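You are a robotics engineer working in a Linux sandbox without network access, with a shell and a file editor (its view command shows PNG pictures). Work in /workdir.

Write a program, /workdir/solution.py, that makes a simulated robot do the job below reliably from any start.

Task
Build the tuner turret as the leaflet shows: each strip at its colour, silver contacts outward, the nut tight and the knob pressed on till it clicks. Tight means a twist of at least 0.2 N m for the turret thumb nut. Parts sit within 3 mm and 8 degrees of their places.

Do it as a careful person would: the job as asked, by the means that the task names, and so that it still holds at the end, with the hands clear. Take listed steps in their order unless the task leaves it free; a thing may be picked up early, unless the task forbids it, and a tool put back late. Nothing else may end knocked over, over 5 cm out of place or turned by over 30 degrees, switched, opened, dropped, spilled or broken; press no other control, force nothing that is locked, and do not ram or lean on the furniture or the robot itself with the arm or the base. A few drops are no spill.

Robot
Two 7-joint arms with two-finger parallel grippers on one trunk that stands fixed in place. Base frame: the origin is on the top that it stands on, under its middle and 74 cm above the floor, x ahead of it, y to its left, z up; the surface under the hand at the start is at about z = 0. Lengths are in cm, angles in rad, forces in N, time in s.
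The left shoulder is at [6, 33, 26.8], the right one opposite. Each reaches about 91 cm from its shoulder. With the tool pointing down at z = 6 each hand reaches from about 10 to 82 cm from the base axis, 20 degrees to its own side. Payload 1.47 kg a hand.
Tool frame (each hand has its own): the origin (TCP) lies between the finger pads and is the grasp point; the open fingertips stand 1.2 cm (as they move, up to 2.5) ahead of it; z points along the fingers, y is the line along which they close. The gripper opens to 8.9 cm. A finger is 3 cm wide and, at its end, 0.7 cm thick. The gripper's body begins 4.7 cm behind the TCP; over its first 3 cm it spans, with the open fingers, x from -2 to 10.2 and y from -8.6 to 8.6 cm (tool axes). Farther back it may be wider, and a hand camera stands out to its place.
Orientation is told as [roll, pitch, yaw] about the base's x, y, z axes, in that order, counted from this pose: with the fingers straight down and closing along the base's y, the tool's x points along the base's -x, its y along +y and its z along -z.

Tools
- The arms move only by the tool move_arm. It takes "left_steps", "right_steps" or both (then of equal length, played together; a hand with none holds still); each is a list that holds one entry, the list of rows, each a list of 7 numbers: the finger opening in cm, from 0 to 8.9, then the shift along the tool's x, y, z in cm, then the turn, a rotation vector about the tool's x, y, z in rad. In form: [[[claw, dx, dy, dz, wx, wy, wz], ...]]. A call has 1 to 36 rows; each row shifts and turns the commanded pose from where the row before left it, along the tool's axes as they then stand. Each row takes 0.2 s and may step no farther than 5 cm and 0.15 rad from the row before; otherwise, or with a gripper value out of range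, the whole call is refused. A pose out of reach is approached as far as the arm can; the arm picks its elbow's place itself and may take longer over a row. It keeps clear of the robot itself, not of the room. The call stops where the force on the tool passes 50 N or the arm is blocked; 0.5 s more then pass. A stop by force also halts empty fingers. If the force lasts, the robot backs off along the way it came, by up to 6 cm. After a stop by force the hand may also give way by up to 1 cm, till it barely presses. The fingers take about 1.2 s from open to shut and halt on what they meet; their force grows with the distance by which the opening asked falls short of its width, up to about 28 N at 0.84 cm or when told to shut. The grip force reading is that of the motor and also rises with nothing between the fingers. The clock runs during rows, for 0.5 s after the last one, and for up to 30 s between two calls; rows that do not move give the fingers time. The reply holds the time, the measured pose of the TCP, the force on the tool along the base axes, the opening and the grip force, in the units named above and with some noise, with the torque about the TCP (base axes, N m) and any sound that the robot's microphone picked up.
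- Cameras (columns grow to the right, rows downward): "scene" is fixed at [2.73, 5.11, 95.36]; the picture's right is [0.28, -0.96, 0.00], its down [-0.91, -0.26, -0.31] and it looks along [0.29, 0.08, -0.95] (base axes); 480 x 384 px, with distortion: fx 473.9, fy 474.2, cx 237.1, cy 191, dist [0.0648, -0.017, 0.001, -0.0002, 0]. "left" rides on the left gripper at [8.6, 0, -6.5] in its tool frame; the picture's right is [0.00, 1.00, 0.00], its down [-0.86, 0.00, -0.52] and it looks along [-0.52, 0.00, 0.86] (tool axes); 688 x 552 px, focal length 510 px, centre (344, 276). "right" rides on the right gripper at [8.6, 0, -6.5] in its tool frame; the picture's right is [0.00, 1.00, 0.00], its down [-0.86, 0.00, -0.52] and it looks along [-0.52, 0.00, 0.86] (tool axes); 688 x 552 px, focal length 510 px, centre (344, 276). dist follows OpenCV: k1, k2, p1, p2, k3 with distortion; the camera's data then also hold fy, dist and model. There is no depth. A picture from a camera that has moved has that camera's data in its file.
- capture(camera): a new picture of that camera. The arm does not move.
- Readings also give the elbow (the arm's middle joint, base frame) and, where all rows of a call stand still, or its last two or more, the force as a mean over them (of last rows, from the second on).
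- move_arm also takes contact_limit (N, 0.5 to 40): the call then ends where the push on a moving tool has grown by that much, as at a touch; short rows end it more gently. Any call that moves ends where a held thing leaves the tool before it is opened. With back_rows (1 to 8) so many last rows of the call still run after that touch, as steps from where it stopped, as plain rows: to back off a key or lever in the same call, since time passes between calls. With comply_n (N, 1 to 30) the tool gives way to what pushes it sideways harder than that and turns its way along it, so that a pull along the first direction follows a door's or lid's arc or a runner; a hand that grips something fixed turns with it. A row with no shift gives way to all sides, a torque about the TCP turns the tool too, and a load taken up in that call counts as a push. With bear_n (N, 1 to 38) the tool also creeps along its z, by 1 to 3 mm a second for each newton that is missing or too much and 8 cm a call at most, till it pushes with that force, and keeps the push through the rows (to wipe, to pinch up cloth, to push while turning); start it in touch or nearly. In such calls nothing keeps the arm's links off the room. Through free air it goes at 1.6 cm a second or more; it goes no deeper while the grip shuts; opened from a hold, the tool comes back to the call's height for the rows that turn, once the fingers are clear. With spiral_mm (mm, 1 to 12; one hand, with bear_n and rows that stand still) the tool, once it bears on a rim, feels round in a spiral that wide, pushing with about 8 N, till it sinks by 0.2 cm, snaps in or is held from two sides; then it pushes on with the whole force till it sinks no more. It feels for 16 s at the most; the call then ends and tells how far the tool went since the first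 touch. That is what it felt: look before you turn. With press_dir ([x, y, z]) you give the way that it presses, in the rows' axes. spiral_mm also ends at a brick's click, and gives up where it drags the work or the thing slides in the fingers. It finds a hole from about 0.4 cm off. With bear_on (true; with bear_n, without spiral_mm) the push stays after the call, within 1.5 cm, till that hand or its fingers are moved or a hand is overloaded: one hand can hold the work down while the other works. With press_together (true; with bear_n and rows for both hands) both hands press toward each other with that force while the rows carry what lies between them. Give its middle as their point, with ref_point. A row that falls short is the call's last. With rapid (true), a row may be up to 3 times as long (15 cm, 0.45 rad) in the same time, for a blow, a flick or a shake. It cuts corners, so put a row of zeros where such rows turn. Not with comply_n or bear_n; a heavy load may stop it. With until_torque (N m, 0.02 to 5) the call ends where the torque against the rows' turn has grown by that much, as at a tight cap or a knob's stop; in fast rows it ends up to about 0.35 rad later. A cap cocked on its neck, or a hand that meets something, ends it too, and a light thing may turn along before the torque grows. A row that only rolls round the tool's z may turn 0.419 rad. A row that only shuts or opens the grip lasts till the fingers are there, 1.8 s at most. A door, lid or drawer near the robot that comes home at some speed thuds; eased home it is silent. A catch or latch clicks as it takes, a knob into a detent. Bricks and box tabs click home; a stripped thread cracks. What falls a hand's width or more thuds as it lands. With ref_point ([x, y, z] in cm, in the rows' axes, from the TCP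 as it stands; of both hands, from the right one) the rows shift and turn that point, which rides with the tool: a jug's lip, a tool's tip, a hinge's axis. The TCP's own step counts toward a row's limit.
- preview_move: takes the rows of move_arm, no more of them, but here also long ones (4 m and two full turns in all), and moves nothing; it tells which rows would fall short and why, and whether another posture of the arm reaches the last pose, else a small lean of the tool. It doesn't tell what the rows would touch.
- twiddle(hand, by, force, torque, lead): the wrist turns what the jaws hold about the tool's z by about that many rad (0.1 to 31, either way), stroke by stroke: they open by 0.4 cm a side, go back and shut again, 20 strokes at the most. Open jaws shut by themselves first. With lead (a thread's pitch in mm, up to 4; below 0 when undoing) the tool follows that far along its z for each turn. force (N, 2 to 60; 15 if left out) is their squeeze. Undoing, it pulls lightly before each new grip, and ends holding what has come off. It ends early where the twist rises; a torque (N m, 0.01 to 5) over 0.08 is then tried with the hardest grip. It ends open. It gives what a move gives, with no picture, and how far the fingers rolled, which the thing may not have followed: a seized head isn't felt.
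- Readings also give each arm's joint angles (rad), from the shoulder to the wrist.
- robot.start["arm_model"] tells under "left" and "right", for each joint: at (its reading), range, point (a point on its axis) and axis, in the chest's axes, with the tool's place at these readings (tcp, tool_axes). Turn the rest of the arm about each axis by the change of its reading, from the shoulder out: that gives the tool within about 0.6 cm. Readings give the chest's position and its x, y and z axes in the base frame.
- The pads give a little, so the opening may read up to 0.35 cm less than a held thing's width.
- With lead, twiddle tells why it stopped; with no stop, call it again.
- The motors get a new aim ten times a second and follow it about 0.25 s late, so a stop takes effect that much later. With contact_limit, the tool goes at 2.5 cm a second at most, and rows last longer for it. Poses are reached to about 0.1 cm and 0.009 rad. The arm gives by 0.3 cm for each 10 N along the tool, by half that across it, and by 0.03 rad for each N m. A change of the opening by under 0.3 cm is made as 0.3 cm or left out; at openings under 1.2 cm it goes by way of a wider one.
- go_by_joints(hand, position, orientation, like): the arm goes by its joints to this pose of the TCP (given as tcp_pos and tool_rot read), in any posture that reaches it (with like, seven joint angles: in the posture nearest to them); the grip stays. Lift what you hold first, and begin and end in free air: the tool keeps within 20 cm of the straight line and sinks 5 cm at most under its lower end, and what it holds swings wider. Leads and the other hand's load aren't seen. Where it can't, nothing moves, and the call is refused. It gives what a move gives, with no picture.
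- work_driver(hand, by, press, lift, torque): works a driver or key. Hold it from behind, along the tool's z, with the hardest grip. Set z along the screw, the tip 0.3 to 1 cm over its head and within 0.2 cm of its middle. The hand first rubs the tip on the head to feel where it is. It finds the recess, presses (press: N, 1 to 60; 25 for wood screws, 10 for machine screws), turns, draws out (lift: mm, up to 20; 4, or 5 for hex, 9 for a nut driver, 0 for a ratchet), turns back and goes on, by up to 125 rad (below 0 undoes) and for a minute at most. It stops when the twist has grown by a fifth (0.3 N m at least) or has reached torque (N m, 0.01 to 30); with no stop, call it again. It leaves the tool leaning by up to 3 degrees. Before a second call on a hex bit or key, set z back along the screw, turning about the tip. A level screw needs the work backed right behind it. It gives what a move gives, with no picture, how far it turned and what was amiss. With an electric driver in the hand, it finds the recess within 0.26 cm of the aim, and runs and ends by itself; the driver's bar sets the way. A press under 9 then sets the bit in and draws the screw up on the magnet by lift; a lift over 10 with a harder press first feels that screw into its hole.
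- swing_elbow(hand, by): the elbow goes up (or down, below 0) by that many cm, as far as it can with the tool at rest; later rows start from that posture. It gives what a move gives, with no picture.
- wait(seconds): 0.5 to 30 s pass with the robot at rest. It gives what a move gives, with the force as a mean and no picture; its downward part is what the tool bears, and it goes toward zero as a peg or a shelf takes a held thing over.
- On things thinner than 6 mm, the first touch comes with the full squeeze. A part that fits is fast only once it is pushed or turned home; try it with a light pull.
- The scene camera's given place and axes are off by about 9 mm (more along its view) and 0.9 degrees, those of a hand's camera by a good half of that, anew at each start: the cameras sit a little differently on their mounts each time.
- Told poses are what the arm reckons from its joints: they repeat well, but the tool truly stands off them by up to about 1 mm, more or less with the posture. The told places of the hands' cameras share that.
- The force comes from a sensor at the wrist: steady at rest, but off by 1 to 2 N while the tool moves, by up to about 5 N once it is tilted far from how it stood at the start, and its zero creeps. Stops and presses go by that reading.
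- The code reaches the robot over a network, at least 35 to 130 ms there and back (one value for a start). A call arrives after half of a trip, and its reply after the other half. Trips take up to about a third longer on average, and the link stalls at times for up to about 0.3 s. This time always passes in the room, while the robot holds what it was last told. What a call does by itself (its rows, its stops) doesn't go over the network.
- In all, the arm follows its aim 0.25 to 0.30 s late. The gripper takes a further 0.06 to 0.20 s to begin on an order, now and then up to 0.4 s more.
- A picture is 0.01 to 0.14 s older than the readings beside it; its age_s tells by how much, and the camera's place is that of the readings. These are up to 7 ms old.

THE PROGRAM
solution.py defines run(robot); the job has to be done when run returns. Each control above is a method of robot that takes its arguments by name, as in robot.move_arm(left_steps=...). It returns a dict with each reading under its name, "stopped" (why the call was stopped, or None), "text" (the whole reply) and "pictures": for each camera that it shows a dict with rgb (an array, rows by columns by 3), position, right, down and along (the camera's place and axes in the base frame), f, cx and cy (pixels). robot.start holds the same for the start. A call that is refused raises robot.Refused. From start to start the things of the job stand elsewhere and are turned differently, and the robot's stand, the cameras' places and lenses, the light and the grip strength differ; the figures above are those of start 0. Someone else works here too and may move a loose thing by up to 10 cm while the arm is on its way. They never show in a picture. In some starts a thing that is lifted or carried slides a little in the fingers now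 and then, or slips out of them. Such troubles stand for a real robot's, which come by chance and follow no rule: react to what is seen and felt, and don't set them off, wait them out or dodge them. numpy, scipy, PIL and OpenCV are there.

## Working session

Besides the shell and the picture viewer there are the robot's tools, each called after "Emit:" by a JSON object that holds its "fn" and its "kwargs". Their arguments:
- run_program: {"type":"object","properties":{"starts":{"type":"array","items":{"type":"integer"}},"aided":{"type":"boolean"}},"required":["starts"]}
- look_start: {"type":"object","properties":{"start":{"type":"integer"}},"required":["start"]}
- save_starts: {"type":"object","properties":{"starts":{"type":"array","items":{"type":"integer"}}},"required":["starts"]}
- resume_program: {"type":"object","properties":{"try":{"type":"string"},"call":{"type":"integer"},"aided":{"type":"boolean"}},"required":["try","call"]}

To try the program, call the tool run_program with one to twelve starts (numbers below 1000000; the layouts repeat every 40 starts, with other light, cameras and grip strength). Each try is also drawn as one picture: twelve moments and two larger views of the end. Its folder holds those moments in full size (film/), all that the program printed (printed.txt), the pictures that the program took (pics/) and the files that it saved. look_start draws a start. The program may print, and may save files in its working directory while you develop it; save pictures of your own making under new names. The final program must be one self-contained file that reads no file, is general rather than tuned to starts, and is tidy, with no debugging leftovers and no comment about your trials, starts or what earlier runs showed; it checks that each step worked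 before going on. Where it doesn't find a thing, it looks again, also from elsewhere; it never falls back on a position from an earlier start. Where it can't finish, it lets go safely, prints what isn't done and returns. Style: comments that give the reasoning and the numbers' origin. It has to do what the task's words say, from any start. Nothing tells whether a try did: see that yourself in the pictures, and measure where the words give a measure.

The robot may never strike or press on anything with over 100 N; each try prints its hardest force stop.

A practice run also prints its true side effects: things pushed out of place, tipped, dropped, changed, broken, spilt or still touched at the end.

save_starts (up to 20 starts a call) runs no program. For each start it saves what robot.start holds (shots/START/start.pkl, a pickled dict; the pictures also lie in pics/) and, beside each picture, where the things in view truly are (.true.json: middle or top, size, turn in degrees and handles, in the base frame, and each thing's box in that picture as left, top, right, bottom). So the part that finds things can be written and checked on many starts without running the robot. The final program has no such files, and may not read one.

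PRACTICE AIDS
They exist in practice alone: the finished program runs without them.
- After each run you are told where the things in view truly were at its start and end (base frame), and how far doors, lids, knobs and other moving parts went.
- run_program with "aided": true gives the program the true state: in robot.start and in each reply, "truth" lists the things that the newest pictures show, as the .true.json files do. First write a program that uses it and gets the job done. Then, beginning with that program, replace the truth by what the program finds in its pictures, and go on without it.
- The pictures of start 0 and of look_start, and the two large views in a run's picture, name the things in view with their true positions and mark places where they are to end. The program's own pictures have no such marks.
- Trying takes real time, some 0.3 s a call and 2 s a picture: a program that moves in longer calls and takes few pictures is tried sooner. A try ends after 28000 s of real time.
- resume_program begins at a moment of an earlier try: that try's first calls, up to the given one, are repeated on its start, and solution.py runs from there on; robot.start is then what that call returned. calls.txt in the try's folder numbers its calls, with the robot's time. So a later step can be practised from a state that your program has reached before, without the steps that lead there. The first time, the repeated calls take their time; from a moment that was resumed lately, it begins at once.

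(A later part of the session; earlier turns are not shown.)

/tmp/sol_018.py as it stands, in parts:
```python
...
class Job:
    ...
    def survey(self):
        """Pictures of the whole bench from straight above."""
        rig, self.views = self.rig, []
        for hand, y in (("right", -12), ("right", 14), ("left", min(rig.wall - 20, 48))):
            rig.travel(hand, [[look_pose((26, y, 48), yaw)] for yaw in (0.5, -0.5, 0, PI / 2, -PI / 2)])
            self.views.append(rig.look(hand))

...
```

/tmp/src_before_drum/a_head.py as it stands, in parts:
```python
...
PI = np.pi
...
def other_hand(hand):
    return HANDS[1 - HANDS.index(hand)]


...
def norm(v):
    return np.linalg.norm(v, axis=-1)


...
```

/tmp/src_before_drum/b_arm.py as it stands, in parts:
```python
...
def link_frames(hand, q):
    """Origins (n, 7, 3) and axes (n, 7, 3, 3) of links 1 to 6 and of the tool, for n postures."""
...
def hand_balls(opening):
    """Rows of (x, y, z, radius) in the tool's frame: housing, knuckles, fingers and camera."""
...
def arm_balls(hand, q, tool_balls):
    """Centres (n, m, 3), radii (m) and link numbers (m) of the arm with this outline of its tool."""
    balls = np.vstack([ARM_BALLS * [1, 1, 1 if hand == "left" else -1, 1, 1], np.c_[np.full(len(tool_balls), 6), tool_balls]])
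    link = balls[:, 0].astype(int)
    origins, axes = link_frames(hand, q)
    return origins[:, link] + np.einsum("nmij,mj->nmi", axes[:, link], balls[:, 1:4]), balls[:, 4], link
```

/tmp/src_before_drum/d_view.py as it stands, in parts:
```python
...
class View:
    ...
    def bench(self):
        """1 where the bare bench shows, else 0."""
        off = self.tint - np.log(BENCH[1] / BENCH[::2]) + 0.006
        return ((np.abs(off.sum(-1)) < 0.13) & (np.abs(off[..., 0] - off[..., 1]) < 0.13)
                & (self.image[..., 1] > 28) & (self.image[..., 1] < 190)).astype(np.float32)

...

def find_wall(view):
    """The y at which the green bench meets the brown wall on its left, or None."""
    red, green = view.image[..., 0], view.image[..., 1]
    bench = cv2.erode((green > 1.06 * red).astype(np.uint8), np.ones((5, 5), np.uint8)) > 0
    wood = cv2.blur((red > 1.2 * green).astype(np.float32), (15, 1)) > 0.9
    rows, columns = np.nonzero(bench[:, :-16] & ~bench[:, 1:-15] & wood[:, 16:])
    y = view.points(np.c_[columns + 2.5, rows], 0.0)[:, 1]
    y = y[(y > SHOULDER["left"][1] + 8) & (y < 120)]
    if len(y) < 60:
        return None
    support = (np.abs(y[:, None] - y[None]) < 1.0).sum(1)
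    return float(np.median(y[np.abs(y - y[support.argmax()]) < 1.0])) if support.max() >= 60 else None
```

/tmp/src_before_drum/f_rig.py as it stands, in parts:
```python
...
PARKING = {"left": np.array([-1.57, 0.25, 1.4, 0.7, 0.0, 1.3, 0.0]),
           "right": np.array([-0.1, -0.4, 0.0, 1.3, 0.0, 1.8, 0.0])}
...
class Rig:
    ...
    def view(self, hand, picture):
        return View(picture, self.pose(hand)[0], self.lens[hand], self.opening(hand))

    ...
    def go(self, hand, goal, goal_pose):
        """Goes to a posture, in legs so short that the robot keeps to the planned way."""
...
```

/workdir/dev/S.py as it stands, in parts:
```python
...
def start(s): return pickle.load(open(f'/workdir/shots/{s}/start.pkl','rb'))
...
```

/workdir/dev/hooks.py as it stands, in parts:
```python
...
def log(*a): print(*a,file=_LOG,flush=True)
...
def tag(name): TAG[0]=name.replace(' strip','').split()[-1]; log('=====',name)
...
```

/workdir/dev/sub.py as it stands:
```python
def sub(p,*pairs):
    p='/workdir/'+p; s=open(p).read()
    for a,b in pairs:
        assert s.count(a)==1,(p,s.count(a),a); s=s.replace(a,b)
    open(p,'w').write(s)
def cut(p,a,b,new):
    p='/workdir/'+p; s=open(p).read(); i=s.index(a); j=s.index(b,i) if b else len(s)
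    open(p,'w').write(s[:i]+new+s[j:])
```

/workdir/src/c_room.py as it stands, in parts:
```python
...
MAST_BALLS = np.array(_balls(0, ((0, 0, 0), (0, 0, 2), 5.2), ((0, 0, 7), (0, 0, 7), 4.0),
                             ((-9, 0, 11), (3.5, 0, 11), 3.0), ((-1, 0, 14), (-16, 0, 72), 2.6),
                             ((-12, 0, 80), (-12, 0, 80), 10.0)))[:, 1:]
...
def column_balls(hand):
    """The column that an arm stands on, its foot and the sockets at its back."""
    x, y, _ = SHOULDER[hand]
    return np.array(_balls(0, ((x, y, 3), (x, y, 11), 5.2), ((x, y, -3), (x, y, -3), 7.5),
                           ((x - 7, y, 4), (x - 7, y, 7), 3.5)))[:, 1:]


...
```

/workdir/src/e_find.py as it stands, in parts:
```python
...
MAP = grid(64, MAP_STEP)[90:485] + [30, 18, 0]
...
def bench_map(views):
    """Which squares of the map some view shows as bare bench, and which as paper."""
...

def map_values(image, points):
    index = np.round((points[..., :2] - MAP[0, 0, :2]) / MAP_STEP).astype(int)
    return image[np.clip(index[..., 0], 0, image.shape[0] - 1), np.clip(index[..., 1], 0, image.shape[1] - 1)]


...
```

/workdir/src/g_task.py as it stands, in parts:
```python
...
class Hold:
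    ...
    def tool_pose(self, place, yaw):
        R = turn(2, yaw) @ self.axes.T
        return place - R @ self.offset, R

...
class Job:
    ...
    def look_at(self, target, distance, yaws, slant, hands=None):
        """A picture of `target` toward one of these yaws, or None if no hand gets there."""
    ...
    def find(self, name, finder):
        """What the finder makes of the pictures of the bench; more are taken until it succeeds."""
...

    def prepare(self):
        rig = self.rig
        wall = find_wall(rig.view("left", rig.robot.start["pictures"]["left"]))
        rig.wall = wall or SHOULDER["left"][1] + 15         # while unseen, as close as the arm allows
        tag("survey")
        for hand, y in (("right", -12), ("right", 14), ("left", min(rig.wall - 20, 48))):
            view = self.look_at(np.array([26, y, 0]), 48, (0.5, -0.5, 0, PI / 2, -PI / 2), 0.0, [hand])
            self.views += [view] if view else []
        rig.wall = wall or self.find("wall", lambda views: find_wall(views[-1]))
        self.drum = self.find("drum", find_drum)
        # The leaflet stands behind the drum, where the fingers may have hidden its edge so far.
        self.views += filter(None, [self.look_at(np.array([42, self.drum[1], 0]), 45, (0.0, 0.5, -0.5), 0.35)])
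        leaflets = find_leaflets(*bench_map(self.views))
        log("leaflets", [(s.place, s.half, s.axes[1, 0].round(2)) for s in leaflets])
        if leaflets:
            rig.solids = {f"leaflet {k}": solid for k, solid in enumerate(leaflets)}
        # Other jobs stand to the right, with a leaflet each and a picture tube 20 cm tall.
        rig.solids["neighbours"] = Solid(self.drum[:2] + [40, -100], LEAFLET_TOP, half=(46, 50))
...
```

```bash
cd /workdir; sed -n 381,730p src/g_task.py
```

```text
        self.rig.grip(hold.hand, hold.thing.width + 1.0)
        self.rig.rise(hold.hand)

    def free_spot(self):
        """A place near the middle of the bench with 6 cm of bare bench round it, well off anything tall."""
        free = Litter(self.views).room > 6
        for solid in self.rig.solids.values():
            free &= solid.distance(MAP + 3 * UP) > 9 if solid.top > 3 else True
        if not free.any():
            raise Trouble("there is no free spot on the bench")
        return MAP[free][norm(MAP[free] - [30, 5, 0]).argmin()]

    def put_back(self, hold):
        if isinstance(hold.thing, Strip):
            self.put_down(hold, hold.thing.place, [hold.thing.yaw])
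        else:
            self.put_down(hold, self.free_spot(), YAWS)

    def put_down(self, hold, place, yaws, solids=None):
        """Sets a thing on the bench or a strip into a socket."""
        rig, thing, strip = self.rig, hold.thing, isinstance(hold.thing, Strip)
        yaw = self.carry(hold, release(thing, place), yaws, solids)
        if yaw is None:
            raise Trouble(f"the {thing.name} can't be put down")
        rig.glide(hold.hand, *hold.tool_pose(place + 3.5 * UP, yaw))
        there = self.sink(hold, release(thing, place) + 0.3 * strip * UP, yaw, 0.5 if strip else 1.0)
        self.let_go(hold)
        if strip and not there:
            raise Slip(thing, place)
        thing.place, thing.yaw = place, yaw if strip else 0.0

    def insert(self, hold):
        """Puts a strip into its slot or a part on the spindle."""
        rig, thing, hand = self.rig, hold.thing, hold.hand
        # A strip is let go 1.4 cm early, before the fingers meet its neighbours' heads, and slides home.
        rim, gap, depth = (DRUM_TOP, 3.5, thing.seat + 1.7) if isinstance(thing, Strip) else (
            SPINDLE_TOP, 0.6, REST.get(thing, thing.seat))
        for _ in range(3):
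            seat, yaws = self.seats(thing)
            yaw = self.carry(hold, seat, yaws)
            if yaw is None:
                break
            centre = self.spindle(hand)
            if centre is None:
                continue
            compare(thing, hold, rig.pose(hand))
            place = seat + at_height(centre - self.drum[:2], 0)
            rig.glide(hand, *hold.tool_pose(at_height(place, rim + gap), yaw), step=1.5)
            try:
                home = self.sink(hold, at_height(place, depth), yaw, 0.7)
            except Slip as slip:
                if slip.place[2] > rim - 0.8:
                    raise
                home = True                 # once in the slot or on the spindle, it can only slide down
            if home:
                tool = rig.pose(hand)
                self.let_go(hold)
                return tool
            rig.rise(hand)
        self.put_back(hold)
        raise Setback(f"the {thing.name} didn't go into place")

    def fit(self, thing):
        rig = self.rig
        for _ in range(8):
            try:
                hold = self.fetch(thing)
                tool = self.insert(hold)
                if thing is STAR:
                    self.true_star(hold.hand, tool)
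                elif isinstance(thing, Strip):
                    self.check_strip(thing, hold.hand, tool)
                return
            except Setback as setback:
                reason = setback
                log("SETBACK", setback, getattr(setback, "place", ""))
            self.back_off(thing)
            if isinstance(reason, Slip):
                self.regain(thing, reason.place)
            elif isinstance(thing, Strip) or not self.search(thing, [rig.look(rig.busy)]):
                self.regain(thing, thing.place)
            if norm(thing.place - self.seats(thing)[0]) < 1.2:      # it fell just where it belongs
                if thing is STAR:
                    hand, yaw, _, centre = self.over_spindle(STAR, STAR.seat, STAR.width + 1.0, (0.0,))
                    self.true_star(hand, grasp_pose(STAR, at_height(centre, STAR.seat), yaw, 0.0))
                return
        raise Trouble(reason)

    def back_off(self, thing):
        rig = self.rig
        if rig.claw[rig.busy] < thing.width + 1:
            rig.grip(rig.busy, thing.width + 1.0)
        rig.rise(rig.busy)

    # ----- A thing that has gone astray -----

    def nooks(self, thing):
        """In detail, the solids that it may lie on or lean against, and the holes that it may have slid into."""
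        block, R = self.block, turn(2, self.block[2])
        solids = list(dict(self.rig.solids, block=Solid(block, BLOCK_TOP, half=BLOCK_HALF, yaw=block[2]),
                           drum=Solid(self.drum, DRUM_TOP, radius=4.4), mast=Solid((0, 0), 7, radius=5)).values())
        solids += [Solid(SHOULDER[hand], top, radius) for hand in HANDS for top, radius in ((11, 5.2), (1.2, 7))]
        for part in PARTS:
            if part in self.done:
                solids += [Solid(self.drum, part.seat + high, radius) for radius, _, high in part.body]
            elif part is not thing:
                solids.append(Solid(part.place, part.height, part.radius))
        holes = []
        for strip, socket in zip(self.strips, self.sockets):
            seat, (yaw,) = self.seats(strip)
            if strip in self.done:
                solids.append(Solid(seat, seat[2] + strip.height, half=(0.6, 0.6), yaw=yaw))
            else:
                holes.append(Hole(seat, yaw, DRUM_TOP))
            if strip in self.done or strip is thing:
                place = at_height(block, HEAD_TOP - strip.height) + R @ SOCKETS[socket]
                holes += [Hole(place, block[2], BLOCK_TOP), Hole(place + 2 * SHAFT * R[:, 0], block[2] + PI, BLOCK_TOP)]
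            else:
                solids.append(Solid(strip.place, HEAD_TOP, half=(0.6, 0.6), yaw=strip.yaw))
        return solids, holes if isinstance(thing, Strip) else [Hole(at_height(self.drum, REST.get(thing, thing.seat)), 0.0, 0.0)]

    def seek(self, thing, near, solids, holes):
        """Looks for it from three sides, then closer at what seems to be it. Other things score up to 1.6, so
        short of that it also looks farther afield; round things roll 20 cm and more."""
        around, sightings = [near + 22 * heading(yaw) for yaw in YAWS[::2]], []
        for target in [near] + [place for place in around if -8 < place[0] < 52 and place[1] < self.rig.wall - 3] + [near]:
            target, slant = at_height(target, 2), 0.4
            for distance, reach, yaws in ((40, 18, YAWS), (30, 3, YAWS + PI / 3)):
                views = list(filter(None, (self.look_at(target, distance, yaws[k:k + 3], slant) for k in (0, 4, 8))))
                if not views:
                    break
                log("SEEK", thing.name, reach, target.round(2).tolist(), len(views))
                sighting = find_stray(views, thing, target, reach, solids, holes)
                target, slant = sighting.pose[:3], 0.4 + 0.3 * abs(np.cos(sighting.pose[4]))    # a steep one from lower down
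            else:
                if sighting.score > (1.3 if sighting.hole else 1.62):
                    return sighting
                sightings += [sighting] * int(sighting.score > 1.3)
        if not sightings:
            raise Trouble(f"the {thing.name} wasn't found")
        # What lies where the bench was taken up before, or far off, is less likely to be it.
        litter = Litter(self.views)
        return max(sightings, key=lambda s: s.score - 0.2 * (map_values(litter.room, s.pose) == 0) - 0.007 * norm(s.pose[:2] - near[:2]))

    def stray_stops(self, ways, goals, solids):
        """Stops over a stray thing from which one of these ways to take it leads on to one of the goals (place, yaw)."""
        rig, found = self.rig, []
        for (cost, thing, frame, tool), hand in product(ways, HANDS):
            hold, claw = Hold(thing, hand, tool, frame), thing.width + 1.0
            poses = [(tool[0] + height * UP, tool[1]) for height in np.linspace(CARRY, 0, 4)]
            cost += AWKWARD * sum(norm(stop.pose[0] - poses[0][0]) < 0.8 for stop in rig.shunned)
            starts = rig.stops([hand], {0: poses}, claw, cost, solids=solids)
            onward = {}
            for k, (place, yaw) in enumerate(goals if starts else ()):
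                end, axes = hold.tool_pose(place + EARLY * UP, yaw)
                if clearance(end + np.vstack([finger_points(thing.width), finger_points(claw)]) @ axes.T, solids).min() > 0.2:
                    onward[k] = [hold.tool_pose(point, yaw) for point in way_down(release(thing, place))]
            end = min(rig.stops([hand], onward, claw, solids=solids), key=lambda stop: stop.cost, default=None)
            found += [start._replace(cost=start.cost + end.cost, choice=(thing, frame, tool, *goals[end.choice]))
                      for start in starts if end]
        return found

    def strip_grasps(self, strip, sighting, solids, holes):
        """Yields tiers of stops over a strip that lies or leans. Its foot is too small to stand it on the bench, so it
        goes into a free socket. If no hand can do that, it is first laid out in the open so that one can."""
        sockets = [(hole.place, hole.yaw) for hole in holes if hole.rim == BLOCK_TOP]
        standing, laying = strip_ways(strip, sighting.pose, sighting.side, solids)
        yield self.stray_stops(standing, sockets, solids)
        spot = self.free_spot()
        handy = (yaw for yaw in sighting.pose[3] + 5 * YAWS[1:] if any(stop.cost < AWKWARD for stop in self.stray_stops(
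            strip_ways(strip, np.r_[spot + 0.6 * UP, yaw, PI / 2], sighting.side, solids)[0], sockets, solids)))
        goals = [(spot, yaw) for yaw in islice(handy, 4)]
        log("handy", spot, [round(np.degrees(yaw)) % 360 for _, yaw in goals])
        for k in range(0, len(laying) if goals else 0, 10):
            yield self.stray_stops(laying[k:k + 10], goals, solids)

    def part_grasps(self, part, sighting, solids):
        """Yields tiers of stops over a part that has to be turned up or brought out into the open."""
        ways, spot, litter = part_ways(part, sighting.pose, solids), self.free_spot(), Litter(self.views)
        for k in range(0, len(ways), 6):
            yield self.stray_stops(ways[k:k + 6], [(spot, yaw) for yaw in YAWS], solids + [litter])

    def regain(self, thing, near):
        """Finds the thing and sees to it that it can be fetched as at first: a strip in a socket, a part upright
        in the open. One that has fallen into its own place stays there."""
        rig, strip = self.rig, isinstance(thing, Strip)
        for attempt in range(10):
            if strip:
                self.follow_block(thing)
            solids, holes = self.nooks(thing)
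            homes = [hole.place for hole in holes if hole.rim == BLOCK_TOP or norm(hole.place - self.seats(thing)[0]) < 1]
            sighting = self.seek(thing, near, solids, holes)
            near, R = sighting.pose[:3], stray_axes(sighting.pose, sighting.side)
            compare_stray(thing, sighting)
            foot = near - thing.height / 2 * UP
            room = min(solid.distance(foot) for solid in solids) - thing.radius
            in_the_open = not strip and foot[2] < 0.2 and (room > 0.5 or attempt > 1)
            if (abs(R[2, 2]) if thing is COLLAR else R[2, 2]) > 0.99 and (in_the_open or norm(foot - homes).min() < 0.6):
                thing.place, thing.yaw = foot, np.arctan2(R[1, 0], R[0, 0]) * strip
                thing.view = rig.look(rig.busy)
                return
            stop = rig.travel(self.strip_grasps(thing, sighting, solids, holes) if strip else self.part_grasps(thing, sighting, solids), 1.7)
            if stop is None:
                raise Trouble(f"the fingers can't get at the {thing.name}")
            load, frame, tool, place, yaw = stop.choice
            log("stray", stop.hand, "stand" if load is thing else "lay", load.width, round(stop.cost, 1), tool[0], tool_angles(tool[1]), place, round(yaw, 2))
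            try:
                self.put_down(self.seize(load, frame, stop, tool, 8.0), place, [yaw], solids)
                if load is thing:
                    return
                near = place
            except Setback as setback:
                log("SETBACK stray", setback, getattr(setback, "place", ""))
                if isinstance(setback, Slip):
                    near = setback.place
                else:
                    thing.misses.append(near)
                self.back_off(load)
        raise Trouble(f"the {thing.name} can't be stood up")

    # ----- Finishing touches -----

    def check_strip(self, strip, hand, tool):
        """Looks whether the strip, let go from the pose `tool`, slid home, and pushes it there if not."""
        rig, (seat, (yaw,)) = self.rig, self.seats(strip)
        rig.swivel(hand, 0.4)               # else the spindle may hide the head
        view = rig.look(hand)
        lift = head_lift(view, seat + at_height(sight_drum(view, self.drums[hand], False)[0] - self.drum[:2], 0), yaw)
        log("lift", lift)
        if lift < 0.35:
            return
        # Shut fingertips that lean meet the head at its edge, 0.6 cm off its middle.
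        along = tool[1][:, 2]
        home = seat + (strip.height + 0.6 * norm(along[:2]) / -along[2]) * UP - FINGER * along
        rig.grip(hand, 0.0)
        rig.glide(hand, home + 3 * UP, tool[1])
        rig.glide(hand, home - 0.1 * UP, step=0.3, contact_limit=10)
        stuck = rig.pose(hand)[0][2] > home[2] + 0.25
        rig.rise(hand)
        if stuck:
            raise Trouble(f"the {strip.name} doesn't go all the way into its slot")

    def true_star(self, hand, tool):
        """Turns the star till its teeth point at the strips. Its hub has flats, so any grip turns it a
        little, but not one from the pose `tool` in which it was let go."""
        rig, seat = self.rig, at_height(self.drums[hand], STAR.seat)
        for _ in range(4):
            pose, support = fit_star(rig.look(hand), seat)
            off = wrap(pose[2] - self.drum[2], PI / 6)
            log("star", support, np.degrees(off))
            if abs(off) < 0.05:
                return
            rig.glide(hand, tool[0] + 2 * UP, tool[1])
            rig.glide(hand, tool[0] + 0.05 * UP, step=0.5, contact_limit=6)
            rig.grip(hand, 0.0)
            tool = seat + turn(2, -off) @ (tool[0] - seat), turn(2, -off) @ tool[1]
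            rig.glide(hand, tool[0] + 0.05 * UP, tool[1])
            rig.grip(hand, STAR.width + 1.0)
            rig.rise(hand)
        raise Trouble("the detent star doesn't stay in line with the strips")

    def over_spindle(self, thing, height, claw, rolls):
        """Brings an upright hand over the spindle, with room to go down to the thing at `height` and to
        roll by one of `rolls`. Returns the hand, its yaw, that roll and the spindle's place."""
        rig = self.rig
        for _ in range(3):
            ways = {yaw: descent(thing, at_height(self.drum, height), yaw, 0.0) for yaw in YAWS}
            stop = rig.travel((rig.stops(self.drums, {(yaw, roll): way for yaw, way in ways.items()}, claw, k, roll)
                               for k, roll in enumerate(rolls)), claw)
            centre = stop and self.spindle(stop.hand)
            if centre is not None:
                return stop.hand, *stop.choice, centre
        raise Trouble(f"no hand gets straight over the {thing.name}")

    def tighten(self):
        """Runs the nut down its six turns with a light grip, then pulls it tight with the hardest."""
        rig, claw, height = self.rig, NUT.width + 1.2, REST[NUT]
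        hand, yaw, roll, centre = self.over_spindle(NUT, NUT.seat, claw, (2.4, 1.2))
        wanted, firm, seated = TIGHT, 0, False
        for _ in range(int(55 / roll) + 10):
            rig.glide(hand, *grasp_pose(NUT, at_height(centre, height), yaw, 0.0), claw=claw, step=1.0)
            if not seated:
                seated = rig.call("twiddle", hand=hand, by=roll, force=15, torque=0.08, lead=1.25)["stopped"]
                rig.aim[hand] = rig.pose(hand)
                height = max(NUT.seat, height - 0.125 * roll / (2 * PI))
                continue
            rig.grip(hand, 0.0)
            # The torque is counted from the grip's own, so it has to be reached three times.
            if rig.rows(hand, [[0.0, 0, 0, 0, 0, 0, 0.05]] * 20, until_torque=wanted)["stopped"]:
                firm += 1
            else:
                wanted, seated = max(0.23, wanted - 0.02), firm > 0
            rig.grip(hand, claw)
            if firm == 3:
                break
        rig.rise(hand)
        if firm < 3:
            raise Trouble("the thumb nut didn't get tight")

    def press_knob(self):
        """Presses on the middle of the knob with the fingers shut, harder each time, until it clicks."""
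        rig = self.rig
        hand, _, _, centre = self.over_spindle(KNOB, KNOB.seat + KNOB.height - KNOB.tips, 0.0, (0.0,))
        rig.glide(hand, at_height(centre, KNOB.seat + KNOB.height - 0.3 + FINGER), step=0.2, contact_limit=4)
        clicked = any("heard: snap" in rig.rows(hand, [[0.0, *STILL]] * 15, bear_n=force)["text"] for force in (28, 33, 38))
        rig.rise(hand)
        if not clicked:
            raise Trouble("the knob didn't click")

    def build(self):
        """The leaflet's steps: the strips by their numbers, then the stack on the spindle."""
        self.prepare()
        for thing in self.strips + PARTS:
            tag(thing.name)
            self.fit(thing)
            if thing is NUT:
                self.tighten()
            if thing is KNOB:
                self.press_knob()
            self.done.append(thing)
            self.rig.shunned.clear()

    def withdraw(self):
        """Puts down what a hand still holds, and takes the arms out of the way."""
        rig = self.rig
        for hold in list(rig.holds.values()):
            try:
                self.put_back(hold)
            except Trouble:                 # then straight down, onto whatever is there
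                place = rig.aim[hold.hand][0] - hold.underside(rig.aim[hold.hand])[2] * UP
                rig.holds.pop(hold.hand, None)
                rig.glide(hold.hand, place, step=0.5, contact_limit=4)
                self.let_go(hold)
        for hand in HANDS:
            rig.rise(hand)
            rig.park(hand)


def run(robot):
    job = Job(robot)
    try:
        job.build()
    except Trouble as trouble:
        print(f"Stopped: {trouble}. Not done:", ", ".join(thing.name for thing in job.strips + PARTS if thing not in job.done))
    try:
        job.withdraw()
    except Trouble as trouble:
        print(f"The arms aren't put away: {trouble}.")
```

```bash
cd /workdir; cat > /tmp/e.py <<'EOF'
exec(open('/workdir/dev/sub.py').read())
cut('src/d_view.py','\n\ndef find_wall(view):',None,'')
sub('src/e_find.py',('''def map_values(image, points):''','''def find_wall(views):
    """The y of the wall on the left, or less: as far as the bench is seen to go. The left column needs 48."""
    return MAP[cv2.morphologyEx(bench_map(views)[0].astype(np.uint8), cv2.MORPH_OPEN, np.ones((15, 9))) > 0, 1].max(initial=48)


def map_values(image, points):'''))
cut('src/g_task.py','    def prepare(self):','        self.drum = self.find("drum", find_drum)','''    def survey(self):
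        """Pictures of the whole bench. The left hand goes farther out for as long as the wall turns out to be farther off."""
        def scan(hand, y):
            self.views += filter(None, [self.look_at(np.array([26, y, 0]), 48, (0.5, -0.5, 0, PI / 2, -PI / 2), 0.0, [hand])])

        rig, first, reached = self.rig, self.rig.view("left", self.rig.robot.start["pictures"]["left"]), 0
        rig.wall = find_wall([first])
        scan("right", -12)
        scan("right", 14)
        while rig.wall > reached + 4:
            reached = rig.wall
            scan("left", min(reached - 20, 48))
            rig.wall = find_wall([first] + self.views)
        log("wall", reached, rig.wall)

    def prepare(self):
        rig = self.rig
        tag("survey")
        self.survey()
''')
EOF
python /tmp/e.py; tail -5 src/d_view.py; python dev/build.py dev/hooks.py; grep -n "=====" runs/040_start109/log.txt | tail -3; sed -n '/===== thumb nut/,$p' runs/040_start109/log.txt | cut -c1-220 | head -90
```

```text
    """The tool pose in which the camera looks at `target`, `slant` off the vertical toward `yaw`.

    `spin` turns the hand about the line of sight."""
    R = tool_axes(yaw, CAMERA_TILT - slant) @ rotation(spin * CAMERA_AXES[:, 2])
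    return target - R @ (distance * CAMERA_AXES[:, 2] + CAMERA_PLACE), R
542:===== detent star
583:===== nylon collar
614:===== thumb nut
===== thumb nut
  move_arm right t=702.4 p=[21.98, 13.02, 20.61] F=[0.1, -0.5, 0.1] o=4.4  
travel right 0.1 0.3 [ 1.05  0.08  0.56  2.02 -0.05  1.06  1.11]
leg right off 0.04 [11.24 14.41 23.26] 1.2
refused right [ 0.99 -0.01  0.5   2.05 -0.08  1.06  0.87] [ 1.03  0.06  0.56  2.02 -0.05  1.06  1.07] it found no way there; nothing moved
refused right [ 0.99 -0.01  0.5   2.05 -0.08  1.06  0.87] [ 1.01  0.03  0.53  2.04 -0.07  1.06  0.97] it found no way there; nothing moved
leg right off 0.0 [ 9.91 14.71 22.76] 1.0
refused right [ 1.    0.01  0.52  2.04 -0.08  1.06  0.92] [ 1.01  0.03  0.53  2.04 -0.07  1.06  0.97] it found no way there; nothing moved
travel right 0.1 0.2 [ 1.05  0.08  0.56  2.02 -0.05  1.06  1.11]
refused right [ 1.    0.01  0.52  2.04 -0.08  1.06  0.92] [ 1.05  0.08  0.56  2.02 -0.05  1.06  1.11] it found no way there; nothing moved
refused right [ 1.    0.01  0.52  2.04 -0.08  1.06  0.92] [ 1.02  0.04  0.54  2.03 -0.06  1.06  1.02] it found no way there; nothing moved
refused right [ 1.    0.01  0.52  2.04 -0.08  1.06  0.92] [ 1.01  0.03  0.53  2.04 -0.07  1.06  0.97] it found no way there; nothing moved
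travel right 0.1 0.3 [ 1.03  0.08  0.58  2.02 -0.05  1.06  1.64]
refused right [ 1.    0.01  0.52  2.04 -0.08  1.06  0.92] [ 1.01  0.02  0.54  2.04 -0.07  1.06  1.13] it found no way there; nothing moved
refused right [ 1.    0.01  0.52  2.04 -0.08  1.06  0.92] [ 1.    0.02  0.53  2.04 -0.08  1.06  1.03] it found no way there; nothing moved
leg right off 0.01 [ 9.48 14.79 22.62] 1.0
refused right [ 1.    0.02  0.53  2.04 -0.08  1.06  0.98] [ 1.    0.02  0.53  2.04 -0.08  1.06  1.03] it found no way there; nothing moved
travel right 0.1 0.3 [ 1.03  0.08  0.58  2.02 -0.05  1.06  1.64]
refused right [ 1.    0.02  0.53  2.04 -0.08  1.06  0.98] [ 1.01  0.04  0.55  2.04 -0.07  1.06  1.21] it found no way there; nothing moved
refused right [ 1.    0.02  0.53  2.04 -0.08  1.06  0.98] [ 1.01  0.03  0.54  2.04 -0.08  1.06  1.09] it found no way there; nothing moved
refused right [ 1.    0.02  0.53  2.04 -0.08  1.06  0.98] [ 1.01  0.02  0.53  2.04 -0.08  1.06  1.04] it found no way there; nothing moved
travel right 0.1 0.3 [ 1.02  0.08  0.6   2.02 -0.05  1.06  2.16]
refused right [ 1.    0.02  0.53  2.04 -0.08  1.06  0.98] [ 1.    0.03  0.57  2.04 -0.07  1.06  1.42] it found no way there; nothing moved
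refused right [ 1.    0.02  0.53  2.04 -0.08  1.06  0.98] [ 1.    0.02  0.55  2.04 -0.08  1.06  1.2 ] it found no way there; nothing moved
refused right [ 1.    0.02  0.53  2.04 -0.08  1.06  0.98] [ 1.    0.02  0.54  2.04 -0.08  1.06  1.09] it found no way there; nothing moved
travel right 0.1 0.4 [ 0.71  0.11  0.92  2.02 -0.1   1.06  1.15]
leg right off 0.14 [15.11 15.52 23.96] 1.4
leg right off 0.35 [15.46 16.4  23.71] 1.2
refused right [ 0.98  0.02  0.51  2.05 -0.37  0.98  1.16] [ 0.71  0.11  0.92  2.02 -0.1   1.06  1.15] it found no way there; nothing moved
refused right [ 0.98  0.02  0.51  2.05 -0.37  0.98  1.16] [ 0.84  0.06  0.72  2.03 -0.23  1.02  1.15] it found no way there; nothing moved
refused right [ 0.98  0.02  0.51  2.05 -0.37  0.98  1.16] [ 0.91  0.04  0.62  2.04 -0.3   1.    1.15] it found no way there; nothing moved
travel right 0.1 0.4 [ 0.71  0.11  0.92  2.02 -0.1   1.06  1.15]
leg right off 0.13 [11.82 16.22 23.43] 1.7
refused right [ 1.    0.    0.54  2.06 -0.26  0.98  1.23] [ 0.71  0.11  0.92  2.02 -0.1   1.06  1.15] it found no way there; nothing moved
refused right [ 1.    0.    0.54  2.06 -0.26  0.98  1.23] [ 0.85  0.05  0.73  2.04 -0.18  1.02  1.19] it found no way there; nothing moved
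leg right off 0.08 [10.06 16.06 22.42] 1.5
refused right [ 1.01  0.02  0.55  2.06 -0.21  0.99  1.21] [ 0.85  0.05  0.73  2.04 -0.18  1.02  1.19] it found no way there; nothing moved
travel right 0.1 0.4 [ 0.71  0.11  0.92  2.02 -0.1   1.06  1.15]
leg right off 0.07 [ 8.93 15.92 21.96] 1.4
refused right [ 1.02  0.04  0.56  2.05 -0.19  1.    1.2 ] [ 0.71  0.11  0.92  2.02 -0.1   1.06  1.15] it found no way there; nothing moved
refused right [ 1.02  0.04  0.56  2.05 -0.19  1.    1.2 ] [ 0.86  0.07  0.74  2.03 -0.14  1.03  1.17] it found no way there; nothing moved
refused right [ 1.02  0.04  0.56  2.05 -0.19  1.    1.2 ] [ 0.94  0.05  0.65  2.04 -0.17  1.02  1.18] it found no way there; nothing moved
travel right 0.1 0.4 [ 1.4   0.07  0.21  2.02 -0.02  1.06  1.61]
leg right off 0.02 [ 8.34 15.87 22.  ] 1.5
refused right [ 1.02  0.03  0.56  2.05 -0.17  1.    1.22] [ 1.21  0.04  0.39  2.04 -0.09  1.03  1.4 ] it found no way there; nothing moved
leg right off 0.09 [ 7.34 15.74 21.86] 1.3
refused right [ 1.02  0.04  0.56  2.05 -0.13  1.01  1.31] [ 1.21  0.04  0.39  2.04 -0.09  1.03  1.4 ] it found no way there; nothing moved
refused right [ 1.02  0.04  0.56  2.05 -0.13  1.01  1.31] [ 1.11  0.04  0.48  2.04 -0.11  1.02  1.35] it found no way there; nothing moved
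travel right 0.1 0.4 [ 1.16  0.07  0.45  2.02 -0.04  1.06  2.68]
leg right off 0.01 [ 7.11 15.73 21.74] 1.3
refused right [ 1.03  0.04  0.57  2.04 -0.14  1.02  1.37] [ 1.07  0.05  0.54  2.04 -0.11  1.03  1.69] it found no way there; nothing moved
refused right [ 1.03  0.04  0.57  2.04 -0.14  1.02  1.37] [ 1.05  0.05  0.55  2.04 -0.12  1.03  1.53] it found no way there; nothing moved
refused right [ 1.03  0.04  0.57  2.04 -0.14  1.02  1.37] [ 1.04  0.05  0.56  2.04 -0.13  1.02  1.45] it found no way there; nothing moved
travel right 0.1 0.4 [ 1.16  0.07  0.45  2.02 -0.04  1.06  2.68]
leg right off 0.02 [ 6.08 15.85 22.51] 1.6
refused right [ 1.03  0.03  0.57  2.04 -0.11  1.03  1.55] [ 1.11  0.05  0.5   2.02 -0.07  1.05  2.11] it found no way there; nothing moved
refused right [ 1.03  0.03  0.57  2.04 -0.11  1.03  1.55] [ 1.07  0.04  0.54  2.03 -0.09  1.04  1.83] it found no way there; nothing moved
refused right [ 1.03  0.03  0.57  2.04 -0.11  1.03  1.55] [ 1.05  0.04  0.55  2.03 -0.1   1.03  1.69] it found no way there; nothing moved
travel right 0.1 0.4 [ 1.16  0.07  0.45  2.02 -0.04  1.06  2.68]
refused right [ 1.03  0.03  0.57  2.04 -0.11  1.03  1.55] [ 1.1   0.05  0.51  2.03 -0.07  1.04  2.11] it found no way there; nothing moved
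refused right [ 1.03  0.03  0.57  2.04 -0.11  1.03  1.55] [ 1.07  0.04  0.54  2.03 -0.09  1.04  1.83] it found no way there; nothing moved
refused right [ 1.03  0.03  0.57  2.04 -0.11  1.03  1.55] [ 1.05  0.04  0.56  2.03 -0.1   1.03  1.69] it found no way there; nothing moved
travel right 0.1 0.4 [ 1.4   0.07  0.21  2.02 -0.02  1.06  1.61]
refused right [ 1.03  0.03  0.57  2.04 -0.11  1.03  1.55] [ 1.4   0.07  0.21  2.02 -0.02  1.06  1.61] it found no way there; nothing moved
refused right [ 1.03  0.03  0.57  2.04 -0.11  1.03  1.55] [ 1.22  0.05  0.39  2.03 -0.06  1.04  1.58] it found no way there; nothing moved
refused right [ 1.03  0.03  0.57  2.04 -0.11  1.03  1.55] [ 1.13  0.04  0.48  2.03 -0.09  1.04  1.57] it found no way there; nothing moved
travel right 0.1 0.4 [ 1.37  0.07  0.23  2.02 -0.02  1.06  2.14]
refused right [ 1.03  0.03  0.57  2.04 -0.11  1.03  1.55] [ 1.37  0.07  0.23  2.02 -0.02  1.06  2.14] it found no way there; nothing moved
refused right [ 1.03  0.03  0.57  2.04 -0.11  1.03  1.55] [ 1.2   0.05  0.4   2.03 -0.06  1.04  1.84] it found no way there; nothing moved
refused right [ 1.03  0.03  0.57  2.04 -0.11  1.03  1.55] [ 1.12  0.04  0.49  2.03 -0.09  1.04  1.7 ] it found no way there; nothing moved
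travel right 0.1 0.4 [ 1.42  0.07  0.18  2.02 -0.01  1.06  1.09]
refused right [ 1.03  0.03  0.57  2.04 -0.11  1.03  1.55] [ 1.31  0.05  0.29  2.03 -0.05  1.05  1.22] it found no way there; nothing moved
refused right [ 1.03  0.03  0.57  2.04 -0.11  1.03  1.55] [ 1.17  0.04  0.43  2.03 -0.08  1.04  1.38] it found no way there; nothing moved
refused right [ 1.03  0.03  0.57  2.04 -0.11  1.03  1.55] [ 1.1   0.04  0.5   2.03 -0.1   1.03  1.47] it found no way there; nothing moved
travel right 0.1 0.4 [ 0.63  0.12  1.01  2.02 -0.12  1.07  1.69]
refused right [ 1.03  0.03  0.57  2.04 -0.11  1.03  1.55] [ 0.64  0.11  0.99  2.02 -0.12  1.06  1.68] it found no way there; nothing moved
refused right [ 1.03  0.03  0.57  2.04 -0.11  1.03  1.55] [ 0.84  0.07  0.78  2.03 -0.12  1.04  1.62] it found no way there; nothing moved
refused right [ 1.03  0.03  0.57  2.04 -0.11  1.03  1.55] [ 0.94  0.05  0.68  2.03 -0.11  1.04  1.58] it found no way there; nothing moved
  move_arm right t=747.0 p=[6.1, 15.86, 22.51] F=[0.1, -0.5, -0.1] o=8.89  
travel right 0.7 0.8 [ 1.11  0.09  0.52  2.02 -0.27  1.07  1.76]
refused right [ 1.03  0.03  0.57  2.03 -0.11  1.03  1.55] [ 1.11  0.09  0.52  2.02 -0.27  1.07  1.76] it found no way there; nothing moved
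refused right [ 1.03  0.03  0.57  2.03 -0.11  1.03  1.55] [ 1.07  0.06  0.54  2.03 -0.19  1.05  1.66] it found no way there; nothing moved
refused right [ 1.03  0.03  0.57  2.03 -0.11  1.03  1.55] [ 1.05  0.05  0.56  2.03 -0.15  1.04  1.6 ] it found no way there; nothing moved
travel right 0.9 1.0 [ 1.09  0.07  0.53  2.07 -0.26  0.94  1.24]
leg right off 0.01 [ 6.87 16.05 22.01] 1.0
leg right off 0.05 [ 7.34 17.   20.47] 0.8
picture v064_right_nut
part thumb nut [ 4.42 15.35] 0.92 0.95
TRUTH turret thumb nut lying err [ 0.08 -0.05  0.  ] tilt 0 dyaw -0.0
  move_arm right t=754.6 p=[7.37, 17.04, 20.46] F=[0.1, -0.5, 0.0] o=4.4  
```

```bash
cd /workdir; cat dev/S.py | head -60; sed -n '/===== thumb nut/,$p' runs/040_start109/log.txt | cut -c1-220 | sed -n '90,400p' | grep -v refused | head -50
```

```text
import glob as _g, pickle, sys
for _f in sorted(_g.glob('/workdir/src/*.py')): exec(compile(open(_f).read(),_f,'exec'))
np.set_printoptions(precision=2,suppress=True,linewidth=200)
def log(*a): pass
def start(s): return pickle.load(open(f'/workdir/shots/{s}/start.pkl','rb'))
def keep(*a): pass
def load(f,lens=None,own=True):
    f=sorted(_g.glob(f))[0]; d=pickle.load(open(f[:-4]+'.pkl','rb')); d['pic']['rgb']=cv2.imread(f[:-4]+'.png')[:,:,::-1]
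    if lens is None:
        lens=Camera(); lens.gain=d['gain']
        if own: lens.mount=d['mount']
    v=View(d['pic'],d['tcp'],lens,d['opening']); v.truth={t['name']:t for t in d['truth'] or []}; v.hand=d['hand']; v.file=f; v.q=d['q']; v.hold=d.get('hold'); return v
def show(v,gam=0.8): return np.ascontiguousarray((255*np.clip(v.image[:,:,::-1]/230,0,1)**gam).astype(np.uint8))
def sheet(ims,cols,name='/workdir/viz/t.png',sc=1):
    ims=[cv2.resize(i,None,fx=sc,fy=sc,interpolation=cv2.INTER_AREA if sc<1 else cv2.INTER_CUBIC) for i in ims]
    H=max(i.shape[0] for i in ims); W=max(i.shape[1] for i in ims)
    ims=[cv2.copyMakeBorder(i,0,H-i.shape[0],0,W-i.shape[1],0) for i in ims]
    while len(ims)%cols: ims.append(ims[0]*0)
    cv2.imwrite(name,np.vstack([np.hstack(ims[i:i+cols]) for i in range(0,len(ims),cols)]))
def old(f,lens):
    f=sorted(_g.glob(f))[0]; d=pickle.load(open(f,'rb')); v=View(d,d['tcp'],lens,d['open']); v.file=f; return v
def overlay(v,X,free=None,box=None,sc=3,gam=0.7,col=(0,255,0)):
    px=v.pixels(X); ok=v.shows(px)&(True if free is None else free); px=px[ok]
    if box is None:
        c=(px.min(0)+px.max(0))/2; h=(px.max(0)-px.min(0)).max()/2+12; box=(c[0],c[1],h)
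    if sc>20: sc=sc/(2*box[2])
    n=int(round(2*box[2]*sc)); M=np.array([[sc,0,n/2-sc*box[0]],[0,sc,n/2-sc*box[1]]])
    im=cv2.warpAffine(show(v,gam),M,(n,n),flags=cv2.INTER_CUBIC)
    for p in px@M[:,:2].T+M[:,2]: cv2.circle(im,tuple(np.round(p*8).astype(int)),8,col,-1,cv2.LINE_AA,3)
    return im
def layout(s):
    L=pickle.load(open('/workdir/dev/layouts.pkl','rb'))[s%40]
    L['drum']=np.array([22. if L['drum'][0]<24.5 else 27.,round((L['wall']-48.7)/5)*5+3,PI]); return L
class Fake:
    class Refused(Exception): pass
    def __init__(s,k): s.start=start(k)
def tag(*a): pass
def compare(*a): pass
GRID={c:(x,y) for x,row in zip((-5,0,5),(('purple','pink','green','brown'),('black','yellow','white','red'),('orange','grey','teal','blue'))) for y,c in zip((-6,-2,2,6),row)}
def offline(s):
    L=layout(s); job=Job(Fake(s%40)); rig=job.rig; rig.wall=L['wall']; job.drum=L['drum']; T=L['T']
    rig.solids=dict(n=Solid(job.drum[:2]+[40,-100],LEAFLET_TOP,half=(46,50)),spindle=Solid(job.drum,SPINDLE_TOP,radius=0.3,gap=0.0),drum=Solid(job.drum,9.7,radius=4.5))
    rig.claw={'left':3,'right':3}
    for hand in HANDS:
        st=rig.stops([hand],{k:[(at_height(job.drum,21.5)+2*heading(yaw),tool_axes(yaw))] for k,yaw in enumerate(YAWS)},6.0)
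        if len({s.choice for s in st if s.cost<AWKWARD})>=4: job.drums[hand]=job.drum
    t=T['yellow channel strip']; yaw=np.radians(t['yaw']-90); c=np.array(t['centre'])-turn(2,yaw)@[*GRID['yellow'],3.4]; job.block=np.r_[c[:2],yaw]
    rig.solids['block']=Solid(c,HEAD_TOP,half=BLOCK_HALF,yaw=yaw)
    for th in job.strips:
        th.place=c+turn(2,yaw)@[*GRID[STRIPS[th.slot]],0]; th.yaw=yaw
        t=T.get(STRIPS[th.slot]+' channel strip'); assert t is None or norm(th.place[:2]-t['centre'][:2])<0.4,(th.name,th.place,t)
    for th in PARTS:
        t=[t for n,t in T.items() if th.name.split()[-1] in n]; th.place=at_height(t[0]['centre'],0) if t else None
    return job
def compare_stray(*a): pass
  move_arm right t=754.6 p=[7.37, 17.04, 20.46] F=[0.1, -0.5, 0.0] o=4.4  
travel right 0.4 0.5 [ 1.08  0.07  0.53  2.02 -0.04  1.06  1.11]
leg right off 0.03 [ 6.03 16.16 20.6 ] 1.5
travel right 0.4 0.4 [ 1.08  0.07  0.53  2.02 -0.04  1.06  1.11]
leg right off 0.02 [ 5.67 15.95 20.6 ] 1.5
travel right 0.4 0.5 [ 1.06  0.07  0.55  2.02 -0.05  1.06  1.64]
leg right off 0.01 [ 5.38 15.79 20.61] 1.4
travel right 0.4 0.4 [ 1.06  0.07  0.55  2.02 -0.05  1.06  1.64]
travel right 0.4 0.5 [ 1.05  0.08  0.57  2.02 -0.05  1.06  2.16]
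travel right 0.4 0.6 [ 1.2   0.07  0.42  2.02 -0.03  1.06  2.68]
leg right off 0.01 [ 5.8  15.47 20.56] 1.6
leg right off 0.04 [ 5.5  15.42 20.63] 1.3
leg right off 0.04 [ 5.31 15.41 20.69] 1.2
travel right 0.4 0.5 [ 1.2   0.07  0.42  2.02 -0.03  1.06  2.68]
travel right 0.4 0.7 [ 1.42  0.07  0.19  2.02 -0.01  1.06  2.14]
travel right 0.3 0.7 [ 1.45  0.06  0.16  2.02 -0.01  1.06  1.61]
leg right off 0.07 [ 7.15 15.9  22.77] 1.5
leg right off 0.14 [ 8.82 16.23 25.17] 1.9
leg right off 0.1 [ 7.74 16.07 24.18] 1.7
travel right 0.3 0.7 [ 1.45  0.06  0.16  2.02 -0.01  1.06  1.61]
leg right off 0.0 [ 7.75 16.05 24.1 ] 1.7
leg right off 0.08 [ 7.11 15.96 23.56] 1.6
travel right 0.4 0.7 [ 0.71  0.1   0.92  2.02 -0.09  1.06  1.68]
leg right off 0.05 [ 7.13 15.8  23.27] 1.6
travel right 0.4 0.7 [ 0.72  0.1   0.91  2.02 -0.09  1.06  1.15]
leg right off 0.06 [ 6.33 15.71 22.6 ] 1.4
travel right 0.4 0.7 [ 0.72  0.1   0.91  2.02 -0.09  1.06  1.15]
leg right off 0.04 [ 5.81 15.53 22.49] 1.6
travel right 0.4 0.7 [ 0.72  0.1   0.91  2.02 -0.09  1.06  1.15]
travel right 0.3 0.7 [ 1.47  0.06  0.14  2.02 -0.01  1.06  1.09]
leg right off 0.06 [ 5.61 15.48 22.27] 1.4
travel right 0.3 0.7 [ 1.47  0.06  0.14  2.02 -0.01  1.06  1.09]
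leg right off 0.03 [26.66  2.33 30.98] 4.4
leg right off 0.02 [38.55 -7.42 42.67] 2.8
leg right off 0.01 [ 43.07 -22.12  54.01] 4.4
leg right off 0.01 [ 38.7  -36.28  64.11] 4.4
```

```bash
cd /workdir; cat > /tmp/a.py <<'EOF'
exec(open('/workdir/dev/S.py').read())
import re
log_=open('runs/040_start109/log.txt').read()
L=[l for l in log_.split('\n') if l.startswith('leg left') or l.startswith('travel left')]
print(L[-4:])
def parts(hand,q,qo):
    other=other_hand(hand)
    c,r,link=arm_balls(hand,q,hand_balls(4.4)); co,ro,lo=arm_balls(other,qo,hand_balls(4))
    c,co=c[0],co[0]
    d=norm(c[:,None]-co[None])-r[:,None]-ro[None]
    i,j=np.unravel_index(d.argmin(),d.shape)
    out=[('other',d.min().round(1),link[i],lo[j],c[i],co[j])]
    for nm,B in (('col',column_balls(other)),('mast',MAST_BALLS)):
        d=norm(c[:,None]-B[None,:,:3])-r[:,None]-B[None,:,3]; i,j=np.unravel_index(d.argmin(),d.shape); out.append((nm,d.min().round(1),link[i],c[i],B[j]))
    return out
for q in ([0.99,-0.01,0.5,2.05,-0.08,1.06,0.87],[1.01,0.03,0.53,2.04,-0.07,1.06,0.97],[1.05,0.08,0.56,2.02,-0.05,1.06,1.11],[1.03,0.03,0.57,2.04,-0.11,1.03,1.55],[1.05,0.04,0.56,2.03,-0.1,1.03,1.69]):
    print(q,tool_pose('right',np.array(q))[0]); 
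    for o in parts('right',np.array(q),PARKING['left']): print('   ',o)
print(link_frames('left',PARKING['left'])[0])
print(link_frames('right',np.array(q))[0])
EOF
python /tmp/a.py; ls runs/040_start109; tail -5 runs/040_start109/calls.txt | cut -c1-300
```

```text
['leg left off 0.0 [27.53  4.45 27.76] 3.9', 'leg left off 0.02 [34.97 -0.39 37.63] 3.8', 'leg left off 0.02 [40.18 -1.36 50.79] 3.6', 'leg left off 0.04 [41.07  2.78 66.22] 3.3']
[0.99, -0.01, 0.5, 2.05, -0.08, 1.06, 0.87] [11.28 14.38 23.21]
    ('other', np.float64(3.8), np.int64(5), np.int64(2), array([ 9.37, 13.5 , 47.82]), array([ 9.89, 25.93, 51.8 ]))
    ('col', np.float64(13.6), np.int64(6), array([ 9.77, 16.47, 22.27]), array([ 6. , 33. , 11. ,  5.2]))
    ('mast', np.float64(11.3), np.int64(4), array([ 8.06,  5.96, 47.45]), array([-8.76,  0.  , 44.  ,  2.6 ]))
[1.01, 0.03, 0.53, 2.04, -0.07, 1.06, 0.97] [ 8.66 14.77 21.94]
    ('other', np.float64(3.5), np.int64(5), np.int64(2), array([ 7.51, 14.4 , 46.61]), array([ 8.59, 26.97, 48.64]))
    ('col', np.float64(12.2), np.int64(6), array([ 7.22, 16.93, 21.01]), array([ 6. , 33. , 11. ,  5.2]))
    ('mast', np.float64(10.0), np.int64(4), array([ 6.53,  6.8 , 46.45]), array([-8.24,  0.  , 42.  ,  2.6 ]))
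[1.05, 0.08, 0.56, 2.02, -0.05, 1.06, 1.11] [ 4.81 15.27 20.72]
    ('other', np.float64(3.3), np.int64(5), np.int64(2), array([ 4.78, 15.41, 45.42]), array([ 8.59, 26.97, 48.64]))
    ('col', np.float64(11.2), np.int64(6), array([ 3.51, 17.52, 19.81]), array([ 6. , 33. , 11. ,  5.2]))
    ('mast', np.float64(8.2), np.int64(4), array([ 4.25,  7.77, 45.47]), array([-8.24,  0.  , 42.  ,  2.6 ]))
[1.03, 0.03, 0.57, 2.04, -0.11, 1.03, 1.55] [ 6.41 15.63 22.27]
    ('other', np.float64(4.1), np.int64(5), np.int64(2), array([ 4.52, 14.37, 46.86]), array([ 8.59, 26.97, 48.64]))
    ('col', np.float64(11.3), np.int64(6), array([ 6.21, 18.26, 21.48]), array([ 6. , 33. , 11. ,  5.2]))
    ('mast', np.float64(7.9), np.int64(4), array([ 4.17,  6.73, 46.44]), array([-8.76,  0.  , 44.  ,  2.6 ]))
[1.05, 0.04, 0.56, 2.03, -0.1, 1.03, 1.69] [ 5.73 15.91 22.25]
    ('other', np.float64(3.9), np.int64(5), np.int64(2), array([ 4.18, 14.63, 46.87]), array([ 8.59, 26.97, 48.64]))
    ('col', np.float64(11.1), np.int64(6), array([ 5.86, 18.56, 21.49]), array([ 6. , 33. , 11. ,  5.2]))
    ('mast', np.float64(7.7), np.int64(4), array([ 3.87,  6.98, 46.45]), array([-8.76,  0.  , 44.  ,  2.6 ]))
[[[ 6.   33.   26.8 ]
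  [ 6.   33.   26.8 ]
  [ 6.   33.   26.8 ]
  [11.18 24.89 54.97]
  [27.09 14.53 84.51]
  [27.09 14.53 84.51]
  [52.34 11.16 80.17]]]
[[[  6.   -33.    26.8 ]
  [  6.   -33.    26.8 ]
  [  6.   -33.    26.8 ]
  [  6.38 -26.74  55.9 ]
  [  4.86   7.06  46.52]
  [  4.86   7.06  46.52]
  [  5.73  15.91  22.25]]]
calls.txt
film
film.png
log.txt
pics
printed.txt
solution.py
v001_right_survey.pkl
v001_right_survey.png
v002_right_survey.pkl
v002_right_survey.png
v003_left_survey.pkl
v003_left_survey.png
v004_left_survey.pkl
v004_left_survey.png
v005_left_cal.pkl
v005_left_cal.png
v006_left_cal.pkl
v006_left_cal.png
v007_left_cal.pkl
v007_left_cal.png
v008_left_cal.pkl
v008_left_cal.png
v009_left_cal.pkl
v009_left_cal.png
v010_right_cal.pkl
v010_right_cal.png
v011_right_cal.pkl
v011_right_cal.png
v012_right_cal.pkl
v012_right_cal.png
v013_right_cal.pkl
v013_right_cal.png
v014_right_cal.pkl
v014_right_cal.png
v015_left_block.pkl
v015_left_block.png
v016_left_block.pkl
v016_left_block.png
v017_right_red.pkl
v017_right_red.png
v018_right_red.pkl
v018_right_red.png
v019_right_red.pkl
v019_right_red.png
v020_left_orange.pkl
v020_left_orange.png
v021_left_orange.pkl
v021_left_orange.png
v022_left_orange.pkl
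v022_left_orange.png
v023_left_yellow.pkl
v023_left_yellow.png
v024_left_yellow.pkl
v024_left_yellow.png
v025_left_yellow.pkl
v025_left_yellow.png
v026_left_green.pkl
v026_left_green.png
v027_left_green.pkl
v027_left_green.png
v028_left_green.pkl
v028_left_green.png
v029_left_blue.pkl
v029_left_blue.png
v030_left_blue.pkl
v030_left_blue.png
v031_left_blue.pkl
v031_left_blue.png
v032_left_purple.pkl
v032_left_purple.png
v033_left_purple.pkl
v033_left_purple.png
v034_left_purple.pkl
v034_left_purple.png
v035_left_grey.pkl
v035_left_grey.png
v036_left_grey.pkl
v036_left_grey.png
v037_left_grey.pkl
v037_left_grey.png
v038_left_white.pkl
v038_left_white.png
v039_left_white.pkl
v039_left_white.png
v040_left_white.pkl
v040_left_white.png
v041_left_brown.pkl
v041_left_brown.png
v042_left_brown.pkl
v042_left_brown.png
v043_left_brown.pkl
v043_left_brown.png
v044_left_black.pkl
v044_left_black.png
v045_left_black.pkl
v045_left_black.png
v046_left_black.pkl
v046_left_black.png
v047_left_pink.pkl
v047_left_pink.png
v048_left_pink.pkl
v048_left_pink.png
v049_left_pink.pkl
v049_left_pink.png
v050_left_teal.pkl
v050_left_teal.png
v051_left_teal.pkl
v051_left_teal.png
v052_left_teal.pkl
v052_left_teal.png
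v053_right_plate.pkl
v053_right_plate.png
v054_right_plate.pkl
v054_right_plate.png
v055_right_plate.pkl
v055_right_plate.png
v056_right_star.pkl
v056_right_star.png
v057_right_star.pkl
v057_right_star.png
v058_right_star.pkl
v058_right_star.png
v059_right_star.pkl
v059_right_star.png
v060_right_star.pkl
v060_right_star.png
v061_right_collar.pkl
v061_right_collar.png
v062_right_collar.pkl
v062_right_collar.png
v063_right_collar.pkl
v063_right_collar.png
v064_right_nut.pkl
v064_right_nut.png
523 775.6 s go_by_joints
524 798.0 s go_by_joints
525 799.2 s go_by_joints
526 801.2 s go_by_joints
527 802.4 s go_by_joints
```

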